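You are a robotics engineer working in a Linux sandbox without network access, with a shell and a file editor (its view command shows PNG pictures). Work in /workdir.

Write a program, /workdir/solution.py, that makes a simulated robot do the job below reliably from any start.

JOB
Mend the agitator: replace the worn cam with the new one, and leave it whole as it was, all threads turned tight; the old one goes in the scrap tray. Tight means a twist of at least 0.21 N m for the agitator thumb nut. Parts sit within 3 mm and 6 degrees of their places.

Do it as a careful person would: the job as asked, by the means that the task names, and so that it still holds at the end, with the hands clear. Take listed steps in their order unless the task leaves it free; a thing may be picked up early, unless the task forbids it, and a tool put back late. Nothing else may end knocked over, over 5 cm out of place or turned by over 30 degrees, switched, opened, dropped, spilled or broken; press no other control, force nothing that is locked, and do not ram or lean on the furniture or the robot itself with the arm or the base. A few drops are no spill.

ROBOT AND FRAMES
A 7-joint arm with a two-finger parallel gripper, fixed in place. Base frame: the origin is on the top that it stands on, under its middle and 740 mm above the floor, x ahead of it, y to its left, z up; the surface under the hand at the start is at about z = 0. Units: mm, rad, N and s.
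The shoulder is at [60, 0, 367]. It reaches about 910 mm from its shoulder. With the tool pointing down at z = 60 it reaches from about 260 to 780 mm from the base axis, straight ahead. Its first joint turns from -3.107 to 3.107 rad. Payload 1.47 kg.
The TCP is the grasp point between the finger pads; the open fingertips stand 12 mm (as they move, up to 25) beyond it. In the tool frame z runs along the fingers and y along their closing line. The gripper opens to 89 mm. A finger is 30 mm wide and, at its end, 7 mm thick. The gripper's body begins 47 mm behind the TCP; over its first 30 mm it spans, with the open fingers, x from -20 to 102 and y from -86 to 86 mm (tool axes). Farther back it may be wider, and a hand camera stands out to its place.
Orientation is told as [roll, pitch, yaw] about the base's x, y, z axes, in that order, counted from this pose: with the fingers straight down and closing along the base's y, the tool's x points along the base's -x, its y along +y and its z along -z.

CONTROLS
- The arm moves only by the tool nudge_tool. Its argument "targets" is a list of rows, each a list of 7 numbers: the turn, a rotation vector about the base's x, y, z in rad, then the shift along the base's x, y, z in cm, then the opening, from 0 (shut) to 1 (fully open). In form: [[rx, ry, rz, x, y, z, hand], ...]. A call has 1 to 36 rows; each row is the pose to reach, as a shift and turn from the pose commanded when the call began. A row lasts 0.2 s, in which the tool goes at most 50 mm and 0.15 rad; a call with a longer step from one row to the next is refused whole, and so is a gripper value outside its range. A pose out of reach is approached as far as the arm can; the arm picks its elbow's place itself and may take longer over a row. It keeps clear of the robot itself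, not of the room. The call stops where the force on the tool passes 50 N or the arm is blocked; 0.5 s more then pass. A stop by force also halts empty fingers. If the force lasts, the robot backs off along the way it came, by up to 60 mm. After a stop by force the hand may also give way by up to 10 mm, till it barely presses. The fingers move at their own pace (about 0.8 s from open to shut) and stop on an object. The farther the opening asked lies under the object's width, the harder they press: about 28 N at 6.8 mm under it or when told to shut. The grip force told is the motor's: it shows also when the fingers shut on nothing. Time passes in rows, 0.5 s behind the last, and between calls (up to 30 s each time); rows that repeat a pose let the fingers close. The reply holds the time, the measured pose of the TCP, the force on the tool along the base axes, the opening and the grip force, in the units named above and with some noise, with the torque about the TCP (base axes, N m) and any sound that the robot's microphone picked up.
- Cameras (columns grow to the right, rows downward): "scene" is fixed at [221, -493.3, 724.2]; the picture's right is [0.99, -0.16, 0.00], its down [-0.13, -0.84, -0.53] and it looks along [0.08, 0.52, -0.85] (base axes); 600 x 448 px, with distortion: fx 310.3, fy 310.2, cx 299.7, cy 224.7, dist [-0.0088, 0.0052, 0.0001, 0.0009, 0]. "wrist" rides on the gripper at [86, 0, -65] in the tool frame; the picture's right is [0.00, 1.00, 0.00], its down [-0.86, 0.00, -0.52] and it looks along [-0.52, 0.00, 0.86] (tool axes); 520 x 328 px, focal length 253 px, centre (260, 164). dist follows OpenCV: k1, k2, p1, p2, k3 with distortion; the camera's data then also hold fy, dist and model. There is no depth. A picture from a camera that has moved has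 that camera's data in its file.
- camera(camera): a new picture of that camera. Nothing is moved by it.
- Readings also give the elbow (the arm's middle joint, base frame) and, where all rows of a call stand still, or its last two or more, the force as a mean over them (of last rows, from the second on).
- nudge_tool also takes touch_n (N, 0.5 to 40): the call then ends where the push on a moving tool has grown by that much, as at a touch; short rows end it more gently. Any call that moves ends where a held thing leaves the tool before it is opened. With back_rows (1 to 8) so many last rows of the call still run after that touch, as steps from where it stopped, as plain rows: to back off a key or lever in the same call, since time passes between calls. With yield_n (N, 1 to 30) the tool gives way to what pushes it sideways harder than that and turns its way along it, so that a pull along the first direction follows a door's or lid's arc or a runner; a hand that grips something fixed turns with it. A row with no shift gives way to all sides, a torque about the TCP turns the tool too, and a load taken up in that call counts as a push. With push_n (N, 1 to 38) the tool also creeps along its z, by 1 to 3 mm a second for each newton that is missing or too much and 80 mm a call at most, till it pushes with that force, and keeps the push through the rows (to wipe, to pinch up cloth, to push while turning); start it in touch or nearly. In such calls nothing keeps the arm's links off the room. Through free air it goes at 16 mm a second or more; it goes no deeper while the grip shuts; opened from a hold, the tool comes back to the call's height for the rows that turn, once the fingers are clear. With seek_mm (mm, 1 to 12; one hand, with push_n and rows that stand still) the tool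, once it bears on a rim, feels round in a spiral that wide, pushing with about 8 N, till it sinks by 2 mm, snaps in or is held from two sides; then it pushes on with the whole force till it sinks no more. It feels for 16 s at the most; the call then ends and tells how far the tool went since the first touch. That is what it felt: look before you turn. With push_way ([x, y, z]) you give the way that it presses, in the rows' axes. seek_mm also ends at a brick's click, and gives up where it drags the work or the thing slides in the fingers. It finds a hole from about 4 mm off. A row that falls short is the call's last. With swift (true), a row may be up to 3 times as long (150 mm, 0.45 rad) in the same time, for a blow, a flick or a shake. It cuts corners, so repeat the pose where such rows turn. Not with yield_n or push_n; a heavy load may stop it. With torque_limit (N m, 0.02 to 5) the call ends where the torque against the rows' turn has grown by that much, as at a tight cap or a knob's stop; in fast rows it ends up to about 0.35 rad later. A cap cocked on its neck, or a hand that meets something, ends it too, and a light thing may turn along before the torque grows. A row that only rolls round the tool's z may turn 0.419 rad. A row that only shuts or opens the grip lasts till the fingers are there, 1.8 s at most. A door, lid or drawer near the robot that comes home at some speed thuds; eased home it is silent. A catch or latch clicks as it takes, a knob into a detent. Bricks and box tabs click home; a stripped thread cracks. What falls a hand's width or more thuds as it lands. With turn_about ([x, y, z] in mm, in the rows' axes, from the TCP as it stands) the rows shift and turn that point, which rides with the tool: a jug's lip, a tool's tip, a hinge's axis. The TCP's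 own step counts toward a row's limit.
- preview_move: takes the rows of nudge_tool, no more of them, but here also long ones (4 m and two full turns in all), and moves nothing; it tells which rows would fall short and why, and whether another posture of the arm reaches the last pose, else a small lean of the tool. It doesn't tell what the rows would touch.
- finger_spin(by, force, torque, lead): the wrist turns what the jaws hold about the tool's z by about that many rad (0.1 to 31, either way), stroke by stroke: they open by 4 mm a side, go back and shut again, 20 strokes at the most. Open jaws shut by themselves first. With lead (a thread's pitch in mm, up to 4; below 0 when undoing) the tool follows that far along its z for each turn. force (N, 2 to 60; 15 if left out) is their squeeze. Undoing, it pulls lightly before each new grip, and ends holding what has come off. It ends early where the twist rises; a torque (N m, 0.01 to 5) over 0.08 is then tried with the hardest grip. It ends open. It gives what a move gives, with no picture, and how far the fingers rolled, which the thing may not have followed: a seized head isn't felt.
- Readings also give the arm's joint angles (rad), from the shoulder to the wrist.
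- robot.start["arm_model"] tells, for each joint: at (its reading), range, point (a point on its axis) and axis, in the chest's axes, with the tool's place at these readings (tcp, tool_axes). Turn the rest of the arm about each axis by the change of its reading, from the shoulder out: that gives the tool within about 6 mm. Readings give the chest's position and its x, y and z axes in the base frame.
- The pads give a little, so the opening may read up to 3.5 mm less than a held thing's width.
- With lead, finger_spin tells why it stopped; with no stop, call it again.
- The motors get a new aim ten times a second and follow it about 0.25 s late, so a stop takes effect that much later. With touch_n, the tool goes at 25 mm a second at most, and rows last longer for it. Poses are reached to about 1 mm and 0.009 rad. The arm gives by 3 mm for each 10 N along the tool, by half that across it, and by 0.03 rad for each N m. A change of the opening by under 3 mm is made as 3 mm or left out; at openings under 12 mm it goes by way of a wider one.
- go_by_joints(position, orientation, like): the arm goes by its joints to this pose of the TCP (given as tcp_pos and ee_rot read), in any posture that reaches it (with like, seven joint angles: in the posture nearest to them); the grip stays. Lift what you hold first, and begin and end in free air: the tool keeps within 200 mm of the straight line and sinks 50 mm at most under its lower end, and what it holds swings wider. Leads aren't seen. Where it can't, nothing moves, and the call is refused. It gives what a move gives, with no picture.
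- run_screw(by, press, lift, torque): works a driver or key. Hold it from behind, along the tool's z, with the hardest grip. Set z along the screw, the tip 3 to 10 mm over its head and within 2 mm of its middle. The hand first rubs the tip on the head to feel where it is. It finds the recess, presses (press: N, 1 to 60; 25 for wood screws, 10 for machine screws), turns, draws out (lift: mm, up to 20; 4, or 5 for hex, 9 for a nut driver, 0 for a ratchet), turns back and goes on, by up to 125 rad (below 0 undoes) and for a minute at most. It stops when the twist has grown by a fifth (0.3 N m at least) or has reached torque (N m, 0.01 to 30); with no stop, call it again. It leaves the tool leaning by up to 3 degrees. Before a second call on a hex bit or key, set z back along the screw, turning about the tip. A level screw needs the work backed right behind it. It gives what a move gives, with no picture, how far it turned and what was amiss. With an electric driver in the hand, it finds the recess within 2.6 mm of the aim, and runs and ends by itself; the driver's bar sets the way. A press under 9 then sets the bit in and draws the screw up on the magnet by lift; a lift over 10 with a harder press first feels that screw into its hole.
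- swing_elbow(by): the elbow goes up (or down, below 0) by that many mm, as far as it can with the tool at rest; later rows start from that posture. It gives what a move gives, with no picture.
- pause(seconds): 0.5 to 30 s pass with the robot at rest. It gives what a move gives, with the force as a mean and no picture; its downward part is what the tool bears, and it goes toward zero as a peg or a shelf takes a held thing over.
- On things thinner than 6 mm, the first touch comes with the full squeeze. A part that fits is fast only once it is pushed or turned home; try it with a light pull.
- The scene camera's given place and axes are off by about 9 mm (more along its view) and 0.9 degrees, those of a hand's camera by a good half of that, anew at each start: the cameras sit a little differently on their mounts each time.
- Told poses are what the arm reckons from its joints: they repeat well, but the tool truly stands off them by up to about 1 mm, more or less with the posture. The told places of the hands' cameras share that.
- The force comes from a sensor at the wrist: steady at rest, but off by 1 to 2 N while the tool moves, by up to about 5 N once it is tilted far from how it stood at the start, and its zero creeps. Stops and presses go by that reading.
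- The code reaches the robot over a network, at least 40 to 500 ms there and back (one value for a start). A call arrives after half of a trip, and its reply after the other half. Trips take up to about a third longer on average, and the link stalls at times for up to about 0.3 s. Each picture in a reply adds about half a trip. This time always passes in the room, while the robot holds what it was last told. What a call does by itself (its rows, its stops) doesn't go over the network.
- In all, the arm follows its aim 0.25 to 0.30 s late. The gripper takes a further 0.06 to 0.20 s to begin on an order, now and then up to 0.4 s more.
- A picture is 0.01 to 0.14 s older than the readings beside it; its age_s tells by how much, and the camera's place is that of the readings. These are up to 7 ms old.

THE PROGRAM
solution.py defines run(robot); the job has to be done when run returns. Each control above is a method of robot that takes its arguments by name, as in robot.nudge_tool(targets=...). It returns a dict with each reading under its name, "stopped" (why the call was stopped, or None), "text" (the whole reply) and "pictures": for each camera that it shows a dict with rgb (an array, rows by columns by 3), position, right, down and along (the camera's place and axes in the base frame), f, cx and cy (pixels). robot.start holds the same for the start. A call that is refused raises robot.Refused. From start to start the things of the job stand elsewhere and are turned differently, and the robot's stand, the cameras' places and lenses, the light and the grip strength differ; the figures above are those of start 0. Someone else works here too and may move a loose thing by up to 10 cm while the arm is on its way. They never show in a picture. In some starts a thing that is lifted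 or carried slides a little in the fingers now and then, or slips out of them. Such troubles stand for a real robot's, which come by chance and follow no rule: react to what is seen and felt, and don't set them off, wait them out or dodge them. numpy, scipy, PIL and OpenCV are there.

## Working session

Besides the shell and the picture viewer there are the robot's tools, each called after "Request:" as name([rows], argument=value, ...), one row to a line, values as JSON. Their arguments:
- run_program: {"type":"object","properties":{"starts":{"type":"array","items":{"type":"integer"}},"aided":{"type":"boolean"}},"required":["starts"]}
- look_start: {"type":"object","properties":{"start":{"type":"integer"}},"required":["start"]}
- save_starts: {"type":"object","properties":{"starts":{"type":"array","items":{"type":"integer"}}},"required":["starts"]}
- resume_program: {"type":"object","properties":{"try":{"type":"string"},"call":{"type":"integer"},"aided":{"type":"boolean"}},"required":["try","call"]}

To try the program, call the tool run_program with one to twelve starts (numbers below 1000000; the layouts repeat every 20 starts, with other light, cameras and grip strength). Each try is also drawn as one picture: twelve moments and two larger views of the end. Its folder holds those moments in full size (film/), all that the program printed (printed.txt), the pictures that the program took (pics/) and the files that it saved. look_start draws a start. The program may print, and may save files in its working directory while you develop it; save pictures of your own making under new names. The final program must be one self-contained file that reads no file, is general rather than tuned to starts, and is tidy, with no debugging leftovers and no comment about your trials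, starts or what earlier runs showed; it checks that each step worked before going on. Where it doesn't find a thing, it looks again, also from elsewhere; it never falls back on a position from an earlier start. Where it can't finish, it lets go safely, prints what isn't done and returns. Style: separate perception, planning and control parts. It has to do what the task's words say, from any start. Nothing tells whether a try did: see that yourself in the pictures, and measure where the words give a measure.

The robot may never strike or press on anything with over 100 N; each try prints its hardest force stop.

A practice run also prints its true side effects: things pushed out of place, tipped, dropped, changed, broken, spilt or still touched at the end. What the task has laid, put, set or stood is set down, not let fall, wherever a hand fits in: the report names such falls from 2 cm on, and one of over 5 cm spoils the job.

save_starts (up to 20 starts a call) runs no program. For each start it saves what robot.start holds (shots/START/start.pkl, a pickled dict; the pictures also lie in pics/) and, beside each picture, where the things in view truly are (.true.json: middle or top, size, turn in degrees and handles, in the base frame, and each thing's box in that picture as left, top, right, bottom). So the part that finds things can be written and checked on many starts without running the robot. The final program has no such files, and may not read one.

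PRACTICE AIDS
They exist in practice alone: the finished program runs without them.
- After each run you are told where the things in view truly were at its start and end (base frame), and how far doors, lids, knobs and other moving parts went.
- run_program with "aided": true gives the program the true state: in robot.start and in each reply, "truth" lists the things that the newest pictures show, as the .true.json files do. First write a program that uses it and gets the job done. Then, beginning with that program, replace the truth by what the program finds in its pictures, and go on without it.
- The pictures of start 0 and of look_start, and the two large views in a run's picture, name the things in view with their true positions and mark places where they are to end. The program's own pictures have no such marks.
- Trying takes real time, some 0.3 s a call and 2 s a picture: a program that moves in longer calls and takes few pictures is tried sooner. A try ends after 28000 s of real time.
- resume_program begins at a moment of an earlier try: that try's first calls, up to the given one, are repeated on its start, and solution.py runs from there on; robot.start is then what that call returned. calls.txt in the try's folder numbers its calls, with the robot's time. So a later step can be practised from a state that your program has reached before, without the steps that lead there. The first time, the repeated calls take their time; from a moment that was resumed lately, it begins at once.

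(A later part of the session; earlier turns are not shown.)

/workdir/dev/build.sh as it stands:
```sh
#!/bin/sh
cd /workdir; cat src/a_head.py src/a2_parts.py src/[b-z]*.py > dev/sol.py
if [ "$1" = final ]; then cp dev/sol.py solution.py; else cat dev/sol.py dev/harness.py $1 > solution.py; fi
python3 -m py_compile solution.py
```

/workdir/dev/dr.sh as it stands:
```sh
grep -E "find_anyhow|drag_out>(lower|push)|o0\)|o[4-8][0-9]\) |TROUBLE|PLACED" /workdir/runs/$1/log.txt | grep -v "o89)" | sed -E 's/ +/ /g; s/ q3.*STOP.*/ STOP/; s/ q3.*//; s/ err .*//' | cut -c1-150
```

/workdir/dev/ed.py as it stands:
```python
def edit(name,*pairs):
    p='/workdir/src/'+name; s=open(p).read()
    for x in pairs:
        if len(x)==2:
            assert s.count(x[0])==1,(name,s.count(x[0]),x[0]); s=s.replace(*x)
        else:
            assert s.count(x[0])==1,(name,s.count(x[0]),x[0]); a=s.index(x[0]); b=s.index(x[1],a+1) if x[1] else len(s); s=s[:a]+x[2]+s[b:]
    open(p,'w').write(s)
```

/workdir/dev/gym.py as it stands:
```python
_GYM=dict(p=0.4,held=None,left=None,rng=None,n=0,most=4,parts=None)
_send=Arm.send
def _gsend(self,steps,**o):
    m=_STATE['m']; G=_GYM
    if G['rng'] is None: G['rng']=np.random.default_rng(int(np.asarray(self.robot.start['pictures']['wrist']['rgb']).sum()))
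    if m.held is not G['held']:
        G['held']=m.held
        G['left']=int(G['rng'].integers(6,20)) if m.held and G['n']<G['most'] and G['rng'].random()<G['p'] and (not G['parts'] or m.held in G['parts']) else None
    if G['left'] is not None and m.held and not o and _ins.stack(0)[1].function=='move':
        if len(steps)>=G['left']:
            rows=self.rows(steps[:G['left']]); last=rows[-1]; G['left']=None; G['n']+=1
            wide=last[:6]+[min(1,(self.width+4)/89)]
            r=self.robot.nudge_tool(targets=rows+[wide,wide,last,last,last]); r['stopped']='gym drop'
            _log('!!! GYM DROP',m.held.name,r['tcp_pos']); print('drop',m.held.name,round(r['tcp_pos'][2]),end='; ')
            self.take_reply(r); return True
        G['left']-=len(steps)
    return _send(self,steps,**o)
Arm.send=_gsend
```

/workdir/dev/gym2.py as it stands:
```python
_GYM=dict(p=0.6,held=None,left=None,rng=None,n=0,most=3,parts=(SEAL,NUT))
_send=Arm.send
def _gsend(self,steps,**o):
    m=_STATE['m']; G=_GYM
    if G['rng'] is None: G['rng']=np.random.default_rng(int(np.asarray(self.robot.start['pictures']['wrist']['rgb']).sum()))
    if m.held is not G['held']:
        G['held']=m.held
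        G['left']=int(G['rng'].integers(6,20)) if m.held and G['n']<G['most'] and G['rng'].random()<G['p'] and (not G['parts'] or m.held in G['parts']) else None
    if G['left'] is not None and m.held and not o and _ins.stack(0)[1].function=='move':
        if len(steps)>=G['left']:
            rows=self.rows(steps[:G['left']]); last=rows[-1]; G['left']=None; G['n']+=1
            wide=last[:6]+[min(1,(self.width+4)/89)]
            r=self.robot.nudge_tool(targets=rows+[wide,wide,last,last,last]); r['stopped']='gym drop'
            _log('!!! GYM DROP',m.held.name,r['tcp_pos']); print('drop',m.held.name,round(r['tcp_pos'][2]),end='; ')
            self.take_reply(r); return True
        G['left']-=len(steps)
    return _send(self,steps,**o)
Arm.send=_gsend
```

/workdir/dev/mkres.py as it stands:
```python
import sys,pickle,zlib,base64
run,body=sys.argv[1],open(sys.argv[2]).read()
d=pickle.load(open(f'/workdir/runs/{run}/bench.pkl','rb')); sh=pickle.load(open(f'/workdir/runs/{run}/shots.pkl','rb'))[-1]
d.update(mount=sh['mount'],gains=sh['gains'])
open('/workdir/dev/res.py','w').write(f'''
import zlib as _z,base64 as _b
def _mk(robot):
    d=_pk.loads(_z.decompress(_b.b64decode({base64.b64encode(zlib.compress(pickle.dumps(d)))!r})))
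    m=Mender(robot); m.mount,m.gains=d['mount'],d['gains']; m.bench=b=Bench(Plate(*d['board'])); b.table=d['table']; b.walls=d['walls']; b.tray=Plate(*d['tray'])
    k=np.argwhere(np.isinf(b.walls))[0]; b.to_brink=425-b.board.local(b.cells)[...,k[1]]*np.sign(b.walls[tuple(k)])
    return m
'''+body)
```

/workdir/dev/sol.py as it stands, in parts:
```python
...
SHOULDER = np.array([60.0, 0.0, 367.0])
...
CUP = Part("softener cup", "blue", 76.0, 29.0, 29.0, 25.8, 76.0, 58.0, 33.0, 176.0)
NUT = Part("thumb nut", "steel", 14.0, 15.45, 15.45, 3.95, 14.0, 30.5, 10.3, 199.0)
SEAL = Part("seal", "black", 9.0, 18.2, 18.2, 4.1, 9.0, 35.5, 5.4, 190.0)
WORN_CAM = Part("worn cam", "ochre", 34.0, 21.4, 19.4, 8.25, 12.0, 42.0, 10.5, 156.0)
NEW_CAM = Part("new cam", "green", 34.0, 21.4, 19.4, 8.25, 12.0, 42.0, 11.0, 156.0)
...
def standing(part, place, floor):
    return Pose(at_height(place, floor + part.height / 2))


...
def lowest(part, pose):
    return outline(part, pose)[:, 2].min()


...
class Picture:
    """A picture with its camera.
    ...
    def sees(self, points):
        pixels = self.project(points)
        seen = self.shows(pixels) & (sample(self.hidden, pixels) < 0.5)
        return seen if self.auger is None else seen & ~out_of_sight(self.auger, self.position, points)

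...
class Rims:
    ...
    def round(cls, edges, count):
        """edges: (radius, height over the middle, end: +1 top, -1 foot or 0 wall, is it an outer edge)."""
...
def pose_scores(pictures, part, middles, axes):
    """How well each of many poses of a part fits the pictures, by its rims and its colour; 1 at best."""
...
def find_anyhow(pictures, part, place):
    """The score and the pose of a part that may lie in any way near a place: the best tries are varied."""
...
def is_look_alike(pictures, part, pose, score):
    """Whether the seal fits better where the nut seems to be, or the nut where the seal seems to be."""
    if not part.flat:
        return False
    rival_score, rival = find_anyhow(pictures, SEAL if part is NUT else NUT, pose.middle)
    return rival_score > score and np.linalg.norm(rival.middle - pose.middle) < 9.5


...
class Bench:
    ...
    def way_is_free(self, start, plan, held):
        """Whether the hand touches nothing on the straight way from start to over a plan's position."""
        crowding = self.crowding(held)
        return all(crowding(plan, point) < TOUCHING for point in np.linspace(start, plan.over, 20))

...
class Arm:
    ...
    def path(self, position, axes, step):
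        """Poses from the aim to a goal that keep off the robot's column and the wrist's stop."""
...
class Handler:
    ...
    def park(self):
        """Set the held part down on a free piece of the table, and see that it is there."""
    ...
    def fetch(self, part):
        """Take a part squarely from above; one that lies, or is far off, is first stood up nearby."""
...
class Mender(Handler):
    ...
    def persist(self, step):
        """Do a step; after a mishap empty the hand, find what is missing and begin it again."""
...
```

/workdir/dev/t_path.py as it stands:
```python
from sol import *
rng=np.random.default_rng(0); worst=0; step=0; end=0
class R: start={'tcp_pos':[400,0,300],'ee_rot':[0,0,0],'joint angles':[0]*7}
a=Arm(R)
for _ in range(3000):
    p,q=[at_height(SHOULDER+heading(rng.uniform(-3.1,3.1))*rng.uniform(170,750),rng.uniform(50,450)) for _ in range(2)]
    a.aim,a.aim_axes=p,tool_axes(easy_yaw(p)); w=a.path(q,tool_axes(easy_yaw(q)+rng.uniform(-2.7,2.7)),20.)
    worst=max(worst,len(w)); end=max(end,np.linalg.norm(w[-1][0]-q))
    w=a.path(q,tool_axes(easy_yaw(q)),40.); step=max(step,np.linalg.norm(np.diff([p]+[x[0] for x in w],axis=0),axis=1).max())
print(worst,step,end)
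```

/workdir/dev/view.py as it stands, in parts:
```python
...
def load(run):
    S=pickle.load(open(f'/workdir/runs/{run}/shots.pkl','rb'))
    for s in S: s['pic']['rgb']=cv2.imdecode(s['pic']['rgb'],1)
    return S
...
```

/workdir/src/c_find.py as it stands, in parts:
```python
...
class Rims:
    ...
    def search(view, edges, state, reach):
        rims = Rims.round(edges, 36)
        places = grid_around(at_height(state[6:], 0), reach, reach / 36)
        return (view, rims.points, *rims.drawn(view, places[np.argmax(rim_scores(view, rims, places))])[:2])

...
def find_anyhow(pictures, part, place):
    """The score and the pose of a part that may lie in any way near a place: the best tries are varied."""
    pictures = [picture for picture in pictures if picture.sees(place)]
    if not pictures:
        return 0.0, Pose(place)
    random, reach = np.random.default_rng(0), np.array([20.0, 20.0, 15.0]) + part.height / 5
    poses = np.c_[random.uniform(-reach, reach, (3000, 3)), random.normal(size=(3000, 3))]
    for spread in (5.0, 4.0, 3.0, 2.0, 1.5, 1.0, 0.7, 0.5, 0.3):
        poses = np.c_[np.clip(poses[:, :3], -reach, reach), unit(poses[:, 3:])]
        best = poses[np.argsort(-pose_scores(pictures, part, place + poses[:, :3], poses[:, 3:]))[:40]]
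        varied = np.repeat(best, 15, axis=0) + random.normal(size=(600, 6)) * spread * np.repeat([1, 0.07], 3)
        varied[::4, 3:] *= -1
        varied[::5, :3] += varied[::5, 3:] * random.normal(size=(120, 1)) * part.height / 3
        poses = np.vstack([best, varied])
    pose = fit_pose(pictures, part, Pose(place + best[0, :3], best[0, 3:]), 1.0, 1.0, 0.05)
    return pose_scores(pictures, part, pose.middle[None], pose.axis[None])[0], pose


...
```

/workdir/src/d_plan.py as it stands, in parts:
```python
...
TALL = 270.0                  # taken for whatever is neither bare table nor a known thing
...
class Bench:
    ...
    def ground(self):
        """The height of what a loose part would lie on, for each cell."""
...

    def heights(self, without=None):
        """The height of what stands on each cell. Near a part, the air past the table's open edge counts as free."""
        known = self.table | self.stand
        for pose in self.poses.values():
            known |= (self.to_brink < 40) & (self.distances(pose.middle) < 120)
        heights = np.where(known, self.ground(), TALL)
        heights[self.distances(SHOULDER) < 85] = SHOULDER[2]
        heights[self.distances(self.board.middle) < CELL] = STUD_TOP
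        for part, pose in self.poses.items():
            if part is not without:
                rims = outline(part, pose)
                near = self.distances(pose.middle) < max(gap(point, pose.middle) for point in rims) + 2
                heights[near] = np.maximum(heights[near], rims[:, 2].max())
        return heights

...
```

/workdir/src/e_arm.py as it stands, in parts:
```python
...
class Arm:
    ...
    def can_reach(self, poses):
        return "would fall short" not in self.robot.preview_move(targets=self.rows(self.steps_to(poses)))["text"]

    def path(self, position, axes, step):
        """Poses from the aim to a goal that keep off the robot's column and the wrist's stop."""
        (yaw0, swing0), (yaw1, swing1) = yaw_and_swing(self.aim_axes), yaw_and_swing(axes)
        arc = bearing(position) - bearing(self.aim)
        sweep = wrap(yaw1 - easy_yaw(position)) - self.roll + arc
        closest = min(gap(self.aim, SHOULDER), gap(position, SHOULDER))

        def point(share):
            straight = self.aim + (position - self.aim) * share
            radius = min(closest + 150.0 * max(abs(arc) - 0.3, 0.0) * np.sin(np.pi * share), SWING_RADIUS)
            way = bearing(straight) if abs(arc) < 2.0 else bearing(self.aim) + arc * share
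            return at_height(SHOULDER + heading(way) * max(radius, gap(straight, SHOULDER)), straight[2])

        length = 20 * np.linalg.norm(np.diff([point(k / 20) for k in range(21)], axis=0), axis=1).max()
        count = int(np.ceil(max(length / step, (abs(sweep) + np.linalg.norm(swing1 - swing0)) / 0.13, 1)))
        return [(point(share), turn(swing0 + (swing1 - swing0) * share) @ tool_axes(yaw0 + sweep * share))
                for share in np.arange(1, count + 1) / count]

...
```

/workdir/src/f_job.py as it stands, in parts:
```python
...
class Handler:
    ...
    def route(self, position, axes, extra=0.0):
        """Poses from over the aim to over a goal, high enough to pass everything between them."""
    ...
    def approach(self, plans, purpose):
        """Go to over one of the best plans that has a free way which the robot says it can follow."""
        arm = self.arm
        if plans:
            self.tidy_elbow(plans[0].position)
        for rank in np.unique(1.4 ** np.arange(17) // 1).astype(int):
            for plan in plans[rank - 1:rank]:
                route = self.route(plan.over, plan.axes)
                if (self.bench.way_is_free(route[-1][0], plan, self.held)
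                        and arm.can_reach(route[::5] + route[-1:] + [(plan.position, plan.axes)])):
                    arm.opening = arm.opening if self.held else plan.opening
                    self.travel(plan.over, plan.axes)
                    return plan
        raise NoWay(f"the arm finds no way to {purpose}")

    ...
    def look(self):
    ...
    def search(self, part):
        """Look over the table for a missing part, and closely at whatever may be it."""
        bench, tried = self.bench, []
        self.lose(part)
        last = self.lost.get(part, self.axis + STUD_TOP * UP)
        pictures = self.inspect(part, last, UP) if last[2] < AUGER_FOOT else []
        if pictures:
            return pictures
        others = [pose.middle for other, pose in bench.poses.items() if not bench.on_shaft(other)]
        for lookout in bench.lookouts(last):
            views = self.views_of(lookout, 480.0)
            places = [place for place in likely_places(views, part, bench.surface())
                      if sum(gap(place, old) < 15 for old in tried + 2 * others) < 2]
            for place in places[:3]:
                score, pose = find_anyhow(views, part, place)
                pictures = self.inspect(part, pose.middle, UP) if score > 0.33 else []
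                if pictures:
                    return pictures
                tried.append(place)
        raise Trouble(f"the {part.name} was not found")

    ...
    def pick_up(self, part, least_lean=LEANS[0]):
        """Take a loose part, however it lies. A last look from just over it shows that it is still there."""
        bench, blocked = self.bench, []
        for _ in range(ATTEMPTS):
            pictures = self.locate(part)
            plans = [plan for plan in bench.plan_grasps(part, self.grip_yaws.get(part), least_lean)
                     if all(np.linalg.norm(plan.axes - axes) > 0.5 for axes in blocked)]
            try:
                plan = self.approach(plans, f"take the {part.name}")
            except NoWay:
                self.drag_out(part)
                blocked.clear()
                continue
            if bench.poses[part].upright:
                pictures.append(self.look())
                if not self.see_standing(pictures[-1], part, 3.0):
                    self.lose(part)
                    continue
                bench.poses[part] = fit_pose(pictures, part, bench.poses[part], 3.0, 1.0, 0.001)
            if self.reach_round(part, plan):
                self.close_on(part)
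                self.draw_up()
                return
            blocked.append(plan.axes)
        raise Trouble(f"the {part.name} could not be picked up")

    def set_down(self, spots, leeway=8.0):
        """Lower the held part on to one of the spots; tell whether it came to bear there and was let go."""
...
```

```bash
cd /workdir; grep -A400 -m1 "GYM DROP seal" runs/054_start220/log.txt | grep -E "find_anyhow|TROUBLE|PIC" | sed -E 's/ +/ /g; s/#[0-9]+ PIC ([0-9]+).*(inspect|search)>views.*/P\1\2/; s/ ax\[[^]]*\]//; s/\| TRUE.*//; s/ = find_anyhow//' | tr '\n' ' ' | cut -c1-2500; cat dev/view.py
```

```text
!!! TROUBLE Trouble a part slipped out of the fingers remove>park>set_down>approach>travel>fly>move>_gsend>take_reply P19search P20search P21search  seal (0.359, [ 74.75 -143.31 -2.16])  P22inspect P23inspect P24inspect  seal (0.293, [ 64.09 -150.25 -18.2 ]) 1.9s   seal (0.517, [ 493.5 -164.21 4.95]) 2.0s  P25inspect P26inspect P27inspect  seal (0.491, [ 493.07 -162.89 5.35])   seal (0.363, [ -6.2 -146.71 -0.25])  P28inspect P29inspect P30inspect  seal (0.382, [ -19.22 -136.46 2.63]) 1.4s  P31search P32search P33search  seal (0.473, [ 493.35 -163.75 4.04])  P34inspect P35inspect P36inspect  seal (0.484, [ 493.35 -162.71 5.05])   seal (0.345, [ 799.44 -329.13 -6.6 ])  P37inspect P38inspect P39inspect  seal (0.368, [ 818.75 -350.47 -9.98]) 1.7s   seal (0.454, [ 24.42 331.69 25.62]) 0.6s  P40inspect P41inspect P42inspect  seal (0.035, [ 2.82 310.5 40.49]) 2.0s  P43search P44search P45search  seal (0.329, [ 288.27 -200.54 58.44])   seal (0.509, [144.28 52.11 25.58])  P46inspect P47inspect P48inspect  seal (0.350, [123.71 32.68 43.02]) 1.9s   seal (0.553, [155.14 -1.55 57.7 ]) 0.7s  P49inspect P50inspect P51inspect  seal (0.377, [132.32 -9.55 52.83]) 2.1s  P52search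 P53search P54search  seal (0.482, [ 340.17 -206.24 60.94]) 1.3s  P55inspect P56inspect P57inspect  seal (0.432, [ 341.84 -186.12 60.16])   seal (0.163, [622.02 -54.72 12.49])   seal (0.440, [ 465.11 -103.61 24.09])  P58inspect P59inspect P60inspect  seal (0.230, [452.09 -94.68 7.15])  P61search P62search P63search  seal (0.356, [ 800.91 -427.92 5.2 ])  !!! TROUBLE NoWay the arm finds no way to look at a place locate>search>inspect>views_of>look_at>approach !!! TROUBLE NoWay the arm finds no way to look at a place locate>search>inspect>views_of>look_at>approach !!! TROUBLE NoWay the arm finds no way to look at a place locate>search>inspect>views_of>look_at>approach  seal (0.000, [ 800.91 -427.92 5.2 ])   seal (0.336, [ 814.09 -379.04 -2.9 ])  !!! TROUBLE NoWay the arm finds no way to look at a place locate>search>inspect>views_of>look_at>approach !!! TROUBLE NoWay the arm finds no way to look at a place locate>search>inspect>views_of>look_at>approach !!! TROUBLE NoWay the arm finds no way to look at a place locate>search>inspect>views_of>look_at>approach  seal (0.000, [ 814.09 -379.04 -2.9 ])   seal (0.486, [ 376.89 -105.79 35.01])  P64inspect 
# usage: view.py run out cols scale idx...   (draws the held part's rims as believed, and true poses)
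import sys,pickle,cv2,numpy as np
sys.path.insert(0,'/workdir/dev')
from sol import *
def load(run):
    S=pickle.load(open(f'/workdir/runs/{run}/shots.pkl','rb'))
    for s in S: s['pic']['rgb']=cv2.imdecode(s['pic']['rgb'],1)
    return S
if __name__=='__main__':
    S=load(sys.argv[1]); cols=int(sys.argv[3]); sc=float(sys.argv[4]); ims=[]
    for i in sys.argv[5:]:
        s=S[int(i)]; im=cv2.resize(s['pic']['rgb'],(int(520*sc),int(328*sc)),interpolation=cv2.INTER_CUBIC)
        cv2.putText(im,i+' '+s['where'][-45:],(3,12),0,0.4,(255,255,0),1); ims.append(im)
    while len(ims)%cols: ims.append(ims[0]*0)
    cv2.imwrite(sys.argv[2],np.vstack([np.hstack(ims[k:k+cols]) for k in range(0,len(ims),cols)])[...,::-1])
```

```bash
cd /workdir && python3 dev/view.py 054_start220 pics/v.png 3 1 25 26 27; sed -n '/^class Rims/,/^def standing_scores/p' src/c_find.py | head -80; cat > dev/t_scores.py <<'E'
import glob,re,numpy as np,collections
T=collections.defaultdict(list)
for f in sorted(glob.glob('/workdir/runs/0[3-5][0-9]_*/log.txt')):
    if int(f.split('/')[-2][:3])<34: continue
    last=''
    for l in open(f):
        if ' PIC ' in l: last=l
        m=re.match(r'\s+= find_anyhow (.*?) \(([\d.]+),',l)
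        if m and 'inspect' in last:
            e=re.search(r'err \[([^]]*)\]',l); ok=bool(e) and np.linalg.norm([float(x) for x in e.group(1).split()])<6
            T[m.group(1),ok].append((float(m.group(2)),f.split('/')[-2][:3]+'_'+f.split('/')[-2][9:],last.split()[2])); last=''
for (n,ok),v in sorted(T.items()): print(n,ok,len(v),sorted(v,reverse=not ok)[:9])
E
python3 dev/t_scores.py | tr -d "'"
```

```text
class Rims:
    """Points on the edges of a round thing, from its middle, with the faces that meet there.

    Points that have no face lie on its wall, which shows as an edge where it is seen edge on.
    """
    points: np.ndarray
    tangents: np.ndarray
    faces: np.ndarray
    walls: np.ndarray

    @classmethod
    def round(cls, edges, count):
        """edges: (radius, height over the middle, end: +1 top, -1 foot or 0 wall, is it an outer edge)."""
        rows = []
        for radius, height, end, outer in edges:
            spokes = ring(1.0, 0.0, count if radius > 10 else count // 2)
            ups = np.tile(UP, (len(spokes), 1))
            rows.append([spokes * radius + UP * height, np.cross(UP, spokes) if end else ups,
                         end * ups, spokes if outer else end * ups])
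        return cls(*(np.vstack(column) for column in zip(*rows)))

    @classmethod
    def of(cls, part, axis, count=32, wall=()):
        """The rims of a part, for one axis or an array of them, and its wall at some shares of its height."""
        half = part.height / 2
        rims = cls.round([(part.radius, half, 1, True), (part.hole, half, 1, False),
                          (part.foot_radius, -half, -1, True), (part.hole, -half, -1, False)]
                         + [(part.radius, half - share * part.band, 0, True) for share in wall], count)
        frames = np.swapaxes(turn_between(UP, axis), -1, -2)
        return cls(*(column @ frames for column in vars(rims).values()))

    def drawn(self, picture, middles):
        """The rims' pixels, their normals and which of them show, for one middle or an array of them."""
        points = np.asarray(middles)[..., None, :] + self.points
        sight = unit(picture.position - points)
        face, wall, run = (np.sum(sight * way, -1) for way in (self.faces, self.walls, self.tangents))
        facing = np.where(self.faces.any(axis=-1), (face > 0.15) | (wall > 0.25), (abs(wall) < 0.2) & (abs(run) < 0.6))
        pixels = picture.project(points)
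        along = unit(picture.project(points + 0.1 * self.tangents) - pixels)
        return pixels, along[..., ::-1] * [1, -1], facing & picture.shows(pixels)


def rim_scores(picture, rims, middles):
    """How well the picture's edges run along the rims, up to 1, for each of many middles.

    All directions of the rims count alike, so that straight edges alone score nothing.
    """
    pixels, normals, shown = rims.drawn(picture, middles)
    doubled = (normals @ [1, 1j]) ** 2
    usual = (doubled * shown).sum(axis=-1, keepdims=True) / (shown.sum(axis=-1, keepdims=True) + 1)
    weights = shown * (1 - (doubled * usual.conj()).real)
    agreement = (doubled * (sample(picture.grain, pixels) @ [1, -1j])).real
    return (agreement * weights).sum(axis=-1) / np.maximum(weights.sum(axis=-1), 24.0)


def rim_edges(picture, rims, middle, reach):
    """Pair the rim points with the edges near them: points, edge pixels, normals."""
    pixels, normals, shown = rims.drawn(picture, middle)
    edges, contrast = nearest_edges(picture, pixels, normals, reach)
    clear = shown & (contrast > 0.012)
    return rims.points[clear], edges[clear], normals[clear]


def grid_around(middle, reach, step):
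    return middle + box((-reach, reach), (-reach, reach), (0, 0), step)


def colour_share(picture, colour, points):
    """The share of the points (the last axis but one) that are seen to have a colour."""
    pixels = picture.project(points)
    return (sample(picture.mask(colour), pixels) * picture.shows(pixels)).mean(axis=-1)


def spot_agitator(pictures):
    """The rough place of the whole agitator: a blue cup over a white skirt on a wooden board."""
    places = box((-900, 900), (-900, 900), (0, 0), 8)
    cup = np.vstack([ring(18, z, 4) for z in (190, 215, 240)])
    skirt = ring(75, 35, 10)
    board = ring(110, BOARD_TOP, 12)
    total, best = np.zeros(len(places)), np.zeros(len(places))
new cam False 67 [(0.974, 042_182, 46), (0.973, 036_152, 40), (0.967, 053_200, 29), (0.966, 053_216, 25), (0.966, 042_184, 61), (0.964, 054_222, 46), (0.961, 048_1035, 33), (0.96, 045_197, 18), (0.959, 044_185, 18)]
seal False 372 [(0.937, 039_162, 75), (0.924, 040_166, 222), (0.923, 039_162, 78), (0.922, 040_166, 228), (0.919, 040_162, 83), (0.919, 039_167, 315), (0.918, 042_193, 65), (0.917, 039_167, 306), (0.916, 042_193, 62)]
softener cup False 40 [(0.969, 053_219, 12), (0.938, 052_206, 12), (0.928, 053_200, 12), (0.913, 053_216, 12), (0.913, 053_212, 12), (0.895, 042_181, 69), (0.889, 036_140, 76), (0.878, 052_213, 12), (0.863, 052_215, 12)]
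thumb nut False 262 [(0.978, 036_146, 83), (0.978, 036_146, 60), (0.976, 036_148, 17), (0.974, 054_231, 17), (0.972, 040_166, 38), (0.969, 040_162, 26), (0.966, 054_221, 63), (0.965, 054_221, 54), (0.962, 054_222, 17)]
worn cam False 25 [(0.977, 036_142, 39), (0.958, 042_184, 25), (0.904, 042_193, 29), (0.897, 042_193, 25), (0.891, 042_193, 43), (0.891, 036_142, 33), (0.891, 036_142, 29), (0.877, 036_148, 28), (0.877, 036_145, 46)]
```

View /workdir/pics/v.png

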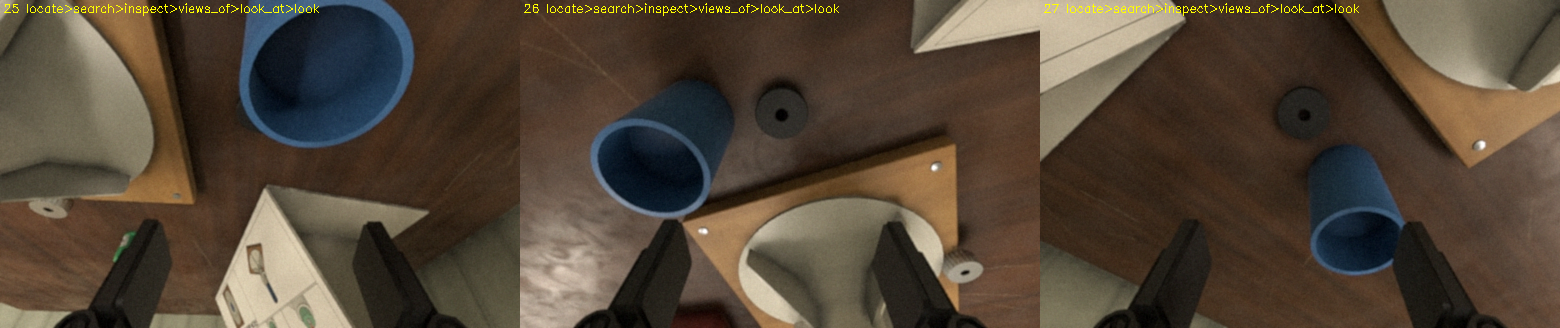

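```bash
cd /workdir/dev && nproc && cat > t_robust.py <<'E'
import glob,re,sys,pickle,os
os.environ['OMP_NUM_THREADS']=os.environ['OPENBLAS_NUM_THREADS']='1'
import sol
from sol import *
from view import load
from multiprocessing import Pool
cv2.setNumThreads(1)
P={p.name:p for p in (CUP,NUT,SEAL,WORN_CAM,NEW_CAM)}
N={'softener cup':'softener cup','thumb nut':'agitator thumb nut','seal':'agitator seal','worn cam':'worn cam','new cam':'new cam'}
def job(f):
    run=f.split('/')[-2]; ev=[]; last=''
    for l in open(f):
        if ' PIC ' in l: last=l
        m=re.match(r'\s+= find_anyhow (.*?) \(([\d.]+), \[([^]]*)\]',l)
        if m and 'inspect' in last: ev.append((m.group(1),float(m.group(2)),np.array([float(x) for x in m.group(3).split()]),int(last.split()[2]))); last=''
    ev=[e for e in ev if 0.25<e[1]<0.66][:25]
    if not ev or not os.path.exists(f'/workdir/runs/{run}/shots.pkl'): return []
    S=load(run); out=[]
    axis=next(np.array(t['centre'])*[1,1,0] for s in S for t in s['truth'] or [] if t['name']=='agitator base')
    for n,sc,pl,i in ev:
        ss=[s for s in S[i-2:i+1] if 'inspect' in s['where']]; pics=[Picture(s['pic'],s['mount'],s['gains'],axis) for s in ss]
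        tr=[t['centre'] for s in ss for t in s['truth'] or [] if t['name']==N[n]]
        pics=[p for p in pics if p.sees(pl)]
        if not pics: continue
        s,pose=find_anyhow(pics,P[n],pl)
        per=sorted(float(pose_scores([p],P[n],pose.middle[None],pose.axis[None])[0]) for p in pics)
        out.append((n,bool(tr) and bool(np.linalg.norm(pose.middle-tr[-1])<7),run,i,per,pose.middle.round().tolist(),round(float(lowest(P[n],pose)))))
    return out
if __name__=='__main__':
    fs=[f for f in sorted(glob.glob('/workdir/runs/0[3-5][0-9]_*/log.txt')) if int(f.split('/')[-2][:3])>=34]
    pickle.dump(sum(Pool().map(job,fs,1),[]),open('robust.pkl','wb'))
E
timeout 560 python3 t_robust.py; python3 - <<'E'
import pickle,numpy as np
R=pickle.load(open('/workdir/dev/robust.pkl','rb')); print(len(R))
f=lambda r:f"{r[0][:6]} {r[2][:3]}_{r[2][9:]} p{r[3]} {np.round(r[4],2)} {r[5]} low{r[6]}"
print('TRUE'); [print(f(r)) for r in sorted([r for r in R if r[1]],key=lambda r:np.mean(r[4]))[:22]]
print('FALSE'); [print(f(r)) for r in sorted([r for r in R if not r[1] and r[6]>-4],key=lambda r:-np.mean(r[4][-2:]))[:22]]
E
```

```text
2
107
TRUE
seal 054_220 p154 [0.03 0.62 0.73] [494.0, -163.0, 5.0] low0
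seal 054_220 p114 [0.02 0.64 0.75] [493.0, -163.0, 5.0] low-2
worn c 042_197 p25 [0.31 0.33 0.78] [392.0, -242.0, 20.0] low-1
seal 054_220 p102 [0.04 0.65 0.75] [493.0, -163.0, 5.0] low-1
seal 054_220 p36 [0.05 0.64 0.77] [493.0, -162.0, 5.0] low-1
seal 054_220 p27 [0.04 0.66 0.78] [493.0, -163.0, 5.0] low0
seal 041_166 p149 [0.02 0.78 0.81] [713.0, 139.0, 9.0] low1
seal 041_166 p152 [0.01 0.77 0.82] [712.0, 138.0, 11.0] low0
seal 041_166 p167 [0.01 0.78 0.82] [712.0, 137.0, 10.0] low0
seal 041_166 p164 [0.01 0.79 0.81] [712.0, 136.0, 8.0] low0
seal 041_166 p158 [0.01 0.79 0.84] [712.0, 139.0, 11.0] low2
seal 041_166 p155 [0.01 0.82 0.84] [713.0, 138.0, 9.0] low1
thumb  054_227 p73 [0.54 0.57 0.6 ] [376.0, 633.0, 15.0] low0
seal 041_166 p161 [0.05 0.79 0.87] [712.0, 136.0, 8.0] low1
thumb  054_224 p55 [0.46 0.48 0.83] [614.0, -171.0, 14.0] low-2
thumb  054_227 p76 [0.56 0.57 0.65] [376.0, 632.0, 15.0] low0
thumb  054_227 p88 [0.5  0.59 0.7 ] [267.0, 631.0, 16.0] low0
thumb  054_224 p58 [0.47 0.49 0.88] [615.0, -170.0, 14.0] low-2
seal 054_235 p52 [0.56 0.56 0.72] [127.0, -133.0, 15.0] low1
seal 054_235 p55 [0.52 0.6  0.72] [127.0, -133.0, 14.0] low1
seal 054_235 p46 [0.55 0.59 0.72] [128.0, -133.0, 14.0] low1
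seal 054_235 p61 [0.52 0.62 0.72] [127.0, -133.0, 15.0] low1
FALSE
thumb  038_160 p59 [0.59 0.64 0.7 ] [319.0, -161.0, 199.0] low189
thumb  041_166 p39 [0.62 0.65 0.67] [409.0, 41.0, 200.0] low192
thumb  054_227 p17 [0.6  0.63 0.68] [461.0, 318.0, 200.0] low190
thumb  041_166 p70 [0.61 0.64 0.67] [408.0, 41.0, 200.0] low191
seal 042_194 p17 [0.42 0.48 0.82] [607.0, 195.0, 15.0] low1
thumb  042_182 p75 [0.63 0.64 0.65] [318.0, -560.0, 200.0] low192
thumb  054_227 p29 [0.53 0.55 0.63] [692.0, 424.0, 14.0] low-3
thumb  054_227 p32 [0.37 0.56 0.58] [433.0, 276.0, 81.0] low65
thumb  041_166 p82 [0.37 0.51 0.59] [429.0, 36.0, 94.0] low78
thumb  039_162 p17 [0.47 0.52 0.52] [560.0, -673.0, 25.0] low8
thumb  054_227 p20 [0.45 0.47 0.51] [522.0, 259.0, 29.0] low12
thumb  038_160 p50 [0.36 0.46 0.52] [487.0, -457.0, 16.0] low0
thumb  041_166 p94 [0.41 0.44 0.52] [525.0, 600.0, 25.0] low9
thumb  041_163 p48 [0.44 0.45 0.51] [429.0, -324.0, 27.0] low10
seal 054_220 p126 [0.31 0.46 0.48] [338.0, -183.0, 58.0] low39
thumb  041_166 p91 [0.41 0.46 0.48] [355.0, 801.0, 22.0] low6
seal 054_220 p57 [0.36 0.44 0.49] [341.0, -186.0, 60.0] low42
seal 054_220 p51 [0.39 0.46 0.47] [112.0, -17.0, 64.0] low45
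thumb  038_160 p65 [0.42 0.45 0.46] [366.0, -230.0, 21.0] low4
thumb  038_160 p41 [0.42 0.45 0.46] [502.0, -386.0, 35.0] low19
thumb  054_227 p23 [0.34 0.43 0.47] [705.0, -94.0, 16.0] low0
thumb  041_166 p76 [0.25 0.37 0.51] [11.0, -139.0, 57.0] low40
```

```bash
cd /workdir/dev && python3 - <<'E'
from ed import edit
edit('c_find.py',
('''    """The score and the pose of a part that may lie in any way near a place: the best tries are varied."""
''','''    """The score and the pose of a part that may lie in any way near a place: the best tries are varied.

    One of three pictures may show nothing of it, as something may stand in the way.
    """
'''),
('''    return pose_scores(pictures, part, pose.middle[None], pose.axis[None])[0], pose
''','''    scores = sorted(pose_scores([picture], part, pose.middle[None], pose.axis[None])[0] for picture in pictures)
    return np.mean(scores[-2:] if scores[0] < 0.15 else scores), pose
'''))
edit('f_job.py',
('''            if bench.poses[part].upright:
                pictures.append(self.look())
''','''            blocked.append(plan.axes)
            if bench.poses[part].upright:
                pictures.append(self.look())
'''),
('''                return
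            blocked.append(plan.axes)
''','''                return
'''),
('''        bench, blocked = self.bench, []
''','''        bench, tried = self.bench, []
'''),
('for axes in blocked)]','for axes in tried)]'),('blocked.clear()','tried.clear()'),('blocked.append(plan.axes)','tried.append(plan.axes)'),
('''                if (self.bench.way_is_free(route[-1][0], plan, self.held)
                        and arm.can_reach(route[::5] + route[-1:] + [(plan.position, plan.axes)])):
''','''                samples = route[::max(5, len(route) // 25)] + route[-1:] + [(plan.position, plan.axes)]
                if self.bench.way_is_free(route[-1][0], plan, self.held) and arm.can_reach(samples):
'''))
edit('e_arm.py',
('length = 20 * np.linalg.norm(np.diff([point(k / 20) for k in range(21)], axis=0), axis=1).max()','length = 60 * np.linalg.norm(np.diff([point(k / 60) for k in range(61)], axis=0), axis=1).max()'))
E
./build.sh; python3 t_path.py; grep -E "find_anyhow seal|PIC" ../runs/054_start231/log.txt | tail -2 | cut -c1-150; n=$(grep -c " PIC " ../runs/054_start231/log.txt); cd ..; python3 dev/view.py 054_start231 pics/v.png 3 1 $((n-3)) $((n-2)) $((n-1)); python3 - <<'E'
import cv2,numpy as np
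im=cv2.imread('/workdir/runs/054_start231/map.png'); a=cv2.imread('/workdir/pics/v.png'); cv2.imwrite('/workdir/pics/v.png',np.hstack([a,cv2.resize(im[100:182,170:252],None,fx=4,fy=4,interpolation=0)]))
E
```

```text
222 41.92641435459317 4.0990372275064023e-13
#426 PIC 60 slide_on>fetch>pick_up>locate>inspect>views_of>look_at>look
   = find_anyhow seal (0.671, [634.5   -0.24  18.  ] ax[-0.61 -0.51  0.6 ]) | TRUE [635.0, -1.0, 18.0] y-150.0 t55  2.0s 
```

View /workdir/pics/v.png

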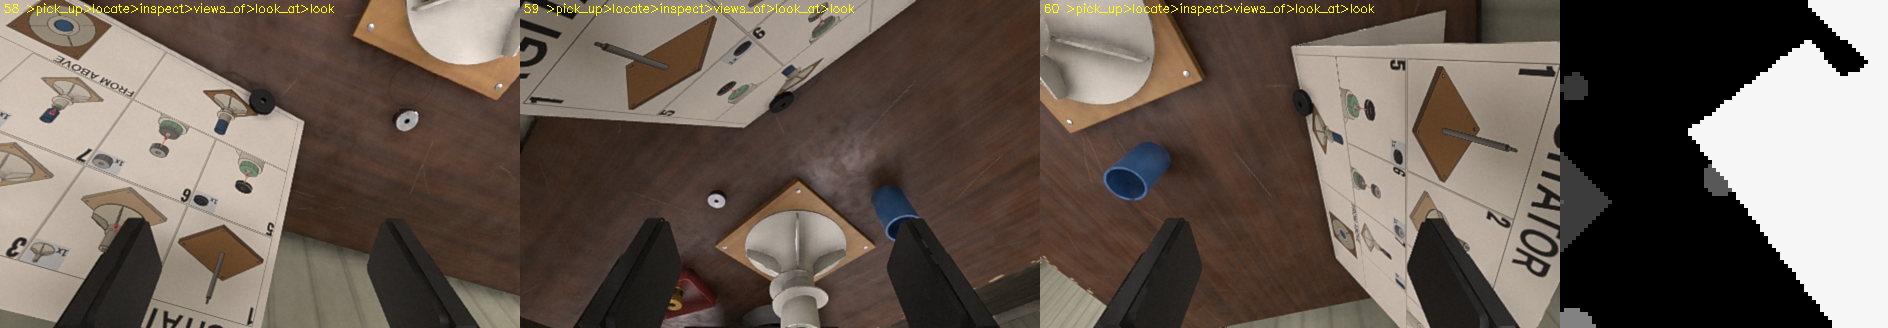

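```bash
cd /workdir/dev && python3 - <<'E'
from ed import edit
edit('d_plan.py',
('    def heights(self, without=None):','        heights[self.distances(SHOULDER) < 85]','''    def unknown_heights(self):
        """The heights taken for what is not table: tall, but for what the parts nearby tell.

        Past the open edge there is air beside a part, and a leaning disc shows the slope behind it.
        """
        heights = np.full(self.table.shape, TALL)
        for part, pose in self.poses.items():
            distances = self.distances(pose.middle)
            heights[(self.to_brink < 40) & (distances < 120)] = 0.0
            if part.flat and 0.6 < pose.tilt < 1.3:
                slope = ((pose.middle - self.cells) @ pose.axis - part.height / 2) / pose.axis[2]
                heights = np.where(distances < 60, slope.clip(0.0, heights), heights)
        return heights

    def heights(self, without=None):
        """The height of what stands on each cell."""
        heights = np.where(self.table | self.stand, self.ground(), self.unknown_heights())
'''))
E
cat > body.py <<'E'
def _run(robot):
    m=_mk(robot); b=m.bench
    b.poses[NEW_CAM]=standing(NEW_CAM,m.axis,NEW_CAM.seat); b.poses[NUT]=standing(NUT,[455,114],0); b.poses[CUP]=standing(CUP,[451,-194],0)
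    m.lost[SEAL]=np.array([635.,0,18])
    try: m.persist(lambda:m.fetch(SEAL)); print('picked'); m.park()
    except Trouble as e: print('FAIL',e)
E
python3 mkres.py 054_start231 body.py; ./build.sh dev/res.py; grep camera ../runs/054_start231/calls.txt | tail -1
```

```text
426 728.0 s camera
```

Request:
resume_program(try="054_start231", call=426, aided=true)

```text
start 231: the program ran to its end; ended at 822 s after 68 calls; force stops 0; side effects: none; picture: runs/055_start231/film.png
truly, at the start (base frame, mm): agitator base middle [338.0, -30.0, 86.0], turned -45.0 degrees; agitator auger middle [338.0, -30.0, 131.0], turned -45.0 degrees; new cam middle [387.0, -265.0, 17.0], turned -69.0 degrees; softener cup middle [338.0, -30.0, 214.0], turned -45.0 degrees; scrap top [171.0, 247.0, 4.0], turned -66.0 degrees
truly, at the end (base frame, mm): agitator base middle [338.0, -30.0, 86.0], turned -45.0 degrees; agitator auger middle [338.0, -29.0, 131.0], turned -45.0 degrees; new cam middle [338.0, -30.0, 173.0], turned 41.0 degrees; agitator seal middle [353.0, 206.0, 5.0], turned 175.0 degrees; agitator thumb nut middle [455.0, 114.0, 7.0], turned 32.0 degrees; worn cam middle [171.0, 246.0, 21.0], turned 11.0 degrees; scrap top [171.0, 247.0, 4.0], turned -66.0 degrees; scrap tray middle [171.0, 247.0, 15.0], turned -66.0 degrees
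picked
```

```bash
cd /workdir && sh dev/dr.sh 055_start231 | head -30
```

```text
 = find_anyhow seal (0.698, [634.38 -0.04 17.67] ax[-0.61 -0.51 0.61]) | TRUE [635.0, -1.0, 18.0] y-150.0 t55 1.5s 
 = find_anyhow thumb nut (0.398, [657.56 -17.48 29.07] ax[ 0.48 0.85 -0.21]) | TRUE [455.0, 114.0, 7.0] y32.0 t180 1.5s 
 = approach Plan(c114.5 [620.23 -11.72 32.19] yaw-2.45 lean0.90 o62) 0.3s 
 = approach Plan(c2.4 [352.23 205.54 32.37] yaw-2.53 lean-0.01 o48) 0.3s 
 = approach Plan(c-2.4 [352.2 206. 27.9] yaw-1.90 lean0.00 o62) 0.3s 
 = approach Plan(c2.5 [352.6 205.54 32.52] yaw-2.53 lean0.00 o48) 0.2s 
```

```bash
cd /workdir && sed 's/most=4/most=2/' dev/gym.py > dev/gym2.py && dev/build.sh dev/gym2.py
```

```text
(no output)
```

Request:
run_program(starts=[240,243,245,246,248,252,254,257], aided=true)

```text
start 240: the program ran to its end; ended at 1018 s after 518 calls; force stops 0; side effects: none; picture: runs/056_start240/film.png
truly, at the start (base frame, mm): agitator base middle [318.0, -160.0, 86.0], turned -90.0 degrees; agitator auger middle [318.0, -160.0, 131.0], turned -90.0 degrees; new cam middle [342.0, -390.0, 17.0], turned 63.0 degrees; softener cup middle [318.0, -160.0, 214.0], turned -90.0 degrees; scrap top [231.0, 85.0, 4.0], turned -97.0 degrees
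truly, at the end (base frame, mm): agitator base middle [318.0, -160.0, 86.0], turned -90.0 degrees; agitator auger middle [319.0, -160.0, 131.0], turned -90.0 degrees; softener cup middle [319.0, -160.0, 214.0], turned -173.0 degrees; worn cam middle [231.0, 83.0, 21.0], turned -48.0 degrees; scrap top [231.0, 85.0, 4.0], turned -97.0 degrees; scrap tray middle [231.0, 85.0, 15.0], turned -97.0 degrees
drop seal 254; drop softener cup 300; The agitator is mended.

start 243: the program ran to its end; ended at 2058 s after 1192 calls; force stops 0; side effects: ag cup on the floor; picture: runs/056_start243/film.png
truly, at the start (base frame, mm): agitator base middle [490.0, -268.0, 86.0], turned -180.0 degrees; agitator auger middle [490.0, -268.0, 131.0], turned -180.0 degrees; new cam middle [309.0, -202.0, 17.0], turned -31.0 degrees; softener cup middle [490.0, -268.0, 214.0], turned -180.0 degrees; scrap top [755.0, -163.0, 4.0], turned 161.0 degrees
truly, at the end (base frame, mm): agitator base middle [490.0, -268.0, 86.0], turned -180.0 degrees; agitator auger middle [490.0, -268.0, 131.0], turned 180.0 degrees; new cam middle [491.0, -268.0, 173.0], turned 0.0 degrees; agitator seal middle [490.0, -268.0, 195.0], turned 68.0 degrees; agitator thumb nut middle [490.0, -268.0, 206.0], turned -22.0 degrees; softener cup middle [1059.0, 227.0, -706.0], turned -71.0 degrees; worn cam middle [755.0, -166.0, 21.0], turned 170.0 degrees; scrap top [755.0, -163.0, 4.0], turned 161.0 degrees
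drop softener cup 297; drop seal 256; Stopped: the softener cup was not found. Not done: press the softener cup home.

start 245: the program ran to its end; ended at 927 s after 471 calls; force stops 0; side effects: ag worn was dropped, not set down; picture: runs/056_start245/film.png
truly, at the start (base frame, mm): agitator base middle [460.0, 318.0, 86.0], turned 0.0 degrees; agitator auger middle [460.0, 318.0, 131.0], turned 0.0 degrees; new cam middle [711.0, 167.0, 17.0], turned -67.0 degrees; softener cup middle [460.0, 318.0, 214.0], turned 0.0 degrees; scrap top [222.0, 393.0, 4.0], turned 35.0 degrees
truly, at the end (base frame, mm): agitator base middle [460.0, 318.0, 86.0], turned 0.0 degrees; agitator auger middle [460.0, 317.0, 131.0], turned 0.0 degrees; softener cup middle [460.0, 317.0, 214.0], turned 0.0 degrees; worn cam middle [222.0, 390.0, 25.0], turned -131.0 degrees; scrap top [221.0, 392.0, 4.0], turned 36.0 degrees; scrap tray middle [221.0, 392.0, 15.0], turned 36.0 degrees
drop worn cam 274; The agitator is mended.

start 246: the program ran to its end; ended at 1415 s after 743 calls; force stops 0; side effects: none; picture: runs/056_start246/film.png
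truly, at the start (base frame, mm): agitator base middle [409.0, 41.0, 86.0], turned -45.0 degrees; agitator auger middle [409.0, 41.0, 131.0], turned -45.0 degrees; new cam middle [546.0, -171.0, 17.0], turned -2.0 degrees; softener cup middle [409.0, 41.0, 214.0], turned -45.0 degrees; scrap top [255.0, 326.0, 4.0], turned -58.0 degrees
truly, at the end (base frame, mm): agitator base middle [409.0, 41.0, 86.0], turned -45.0 degrees; agitator auger middle [410.0, 41.0, 131.0], turned -45.0 degrees; softener cup middle [410.0, 41.0, 214.0], turned 93.0 degrees; worn cam middle [256.0, 325.0, 21.0], turned 23.0 degrees; scrap top [255.0, 326.0, 4.0], turned -58.0 degrees
drop softener cup 108; drop thumb nut 256; The agitator is mended.

start 248: the program ran to its end; ended at 4694 s after 2703 calls; force stops 0; side effects: ag seal on the floor; picture: runs/056_start248/film.png
truly, at the start (base frame, mm): agitator base middle [536.0, 228.0, 86.0], turned -135.0 degrees; agitator auger middle [536.0, 228.0, 131.0], turned -135.0 degrees; new cam middle [324.0, 144.0, 17.0], turned -36.0 degrees; softener cup middle [536.0, 228.0, 214.0], turned -135.0 degrees; scrap top [624.0, 494.0, 4.0], turned -171.0 degrees
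truly, at the end (base frame, mm): agitator base middle [536.0, 227.0, 86.0], turned -135.0 degrees; agitator auger middle [536.0, 228.0, 131.0], turned -135.0 degrees; new cam middle [536.0, 227.0, 173.0], turned -44.0 degrees; agitator thumb nut middle [642.0, 67.0, 7.0], turned -45.0 degrees; softener cup middle [422.0, 67.0, 38.0], turned -150.0 degrees; worn cam middle [623.0, 497.0, 25.0], turned -104.0 degrees; scrap top [624.0, 494.0, 4.0], turned -171.0 degrees; scrap tray middle [624.0, 494.0, 15.0], turned -171.0 degrees; leaflet middle [490.0, -269.0, 133.0], turned -132.0 degrees
drop worn cam 274; drop new cam 276; Stopped: the seal was not found. Not done: put the seal back; tighten the thumb nut; press the softener cup home.

start 252: the program ran to its end; ended at 958 s after 553 calls; force stops 0; side effects: none; picture: runs/056_start252/film.png
truly, at the start (base frame, mm): agitator base middle [318.0, -260.0, 86.0], turned -90.0 degrees; agitator auger middle [318.0, -260.0, 131.0], turned -90.0 degrees; new cam middle [320.0, -448.0, 17.0], turned 163.0 degrees; softener cup middle [318.0, -260.0, 214.0], turned -90.0 degrees; scrap top [414.0, 11.0, 4.0], turned -102.0 degrees
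truly, at the end (base frame, mm): agitator base middle [318.0, -260.0, 86.0], turned -90.0 degrees; agitator auger middle [318.0, -260.0, 131.0], turned -90.0 degrees; softener cup middle [318.0, -260.0, 214.0], turned 7.0 degrees; worn cam middle [414.0, 10.0, 21.0], turned -33.0 degrees; scrap top [414.0, 11.0, 4.0], turned -102.0 degrees
drop softener cup 183; drop thumb nut 72; The agitator is mended.

start 254: the program ran to its end; ended at 1019 s after 491 calls; force stops 0; side effects: none; picture: runs/056_start254/film.png
truly, at the start (base frame, mm): agitator base middle [409.0, 41.0, 86.0], turned -45.0 degrees; agitator auger middle [409.0, 41.0, 131.0], turned -45.0 degrees; new cam middle [601.0, -175.0, 17.0], turned -74.0 degrees; softener cup middle [409.0, 41.0, 214.0], turned -45.0 degrees; scrap top [315.0, 271.0, 4.0], turned -63.0 degrees; scrap tray middle [315.0, 271.0, 15.0], turned -63.0 degrees
truly, at the end (base frame, mm): agitator base middle [409.0, 41.0, 86.0], turned -45.0 degrees; agitator auger middle [410.0, 40.0, 131.0], turned -45.0 degrees; softener cup middle [410.0, 40.0, 214.0], turned -40.0 degrees; worn cam middle [317.0, 271.0, 21.0], turned -58.0 degrees; scrap top [315.0, 271.0, 4.0], turned -63.0 degrees; scrap tray middle [315.0, 271.0, 15.0], turned -63.0 degrees
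drop seal 254; drop worn cam 274; The agitator is mended.

start 257: the program ran to its end; ended at 1237 s after 660 calls; force stops 0; side effects: none; picture: runs/056_start257/film.png
truly, at the start (base frame, mm): agitator base middle [610.0, 168.0, 86.0], turned 0.0 degrees; agitator auger middle [610.0, 168.0, 131.0], turned 0.0 degrees; new cam middle [739.0, -50.0, 17.0], turned -166.0 degrees; softener cup middle [610.0, 168.0, 214.0], turned 0.0 degrees; scrap top [362.0, 62.0, 4.0], turned -9.0 degrees
truly, at the end (base frame, mm): agitator base middle [610.0, 168.0, 86.0], turned 0.0 degrees; agitator auger middle [611.0, 168.0, 131.0], turned 0.0 degrees; softener cup middle [611.0, 168.0, 214.0], turned 26.0 degrees; worn cam middle [361.0, 63.0, 21.0], turned 84.0 degrees; scrap top [362.0, 62.0, 4.0], turned -9.0 degrees; scrap tray middle [362.0, 62.0, 15.0], turned -9.0 degrees
drop softener cup 297; drop thumb nut 152; The agitator is mended.
```

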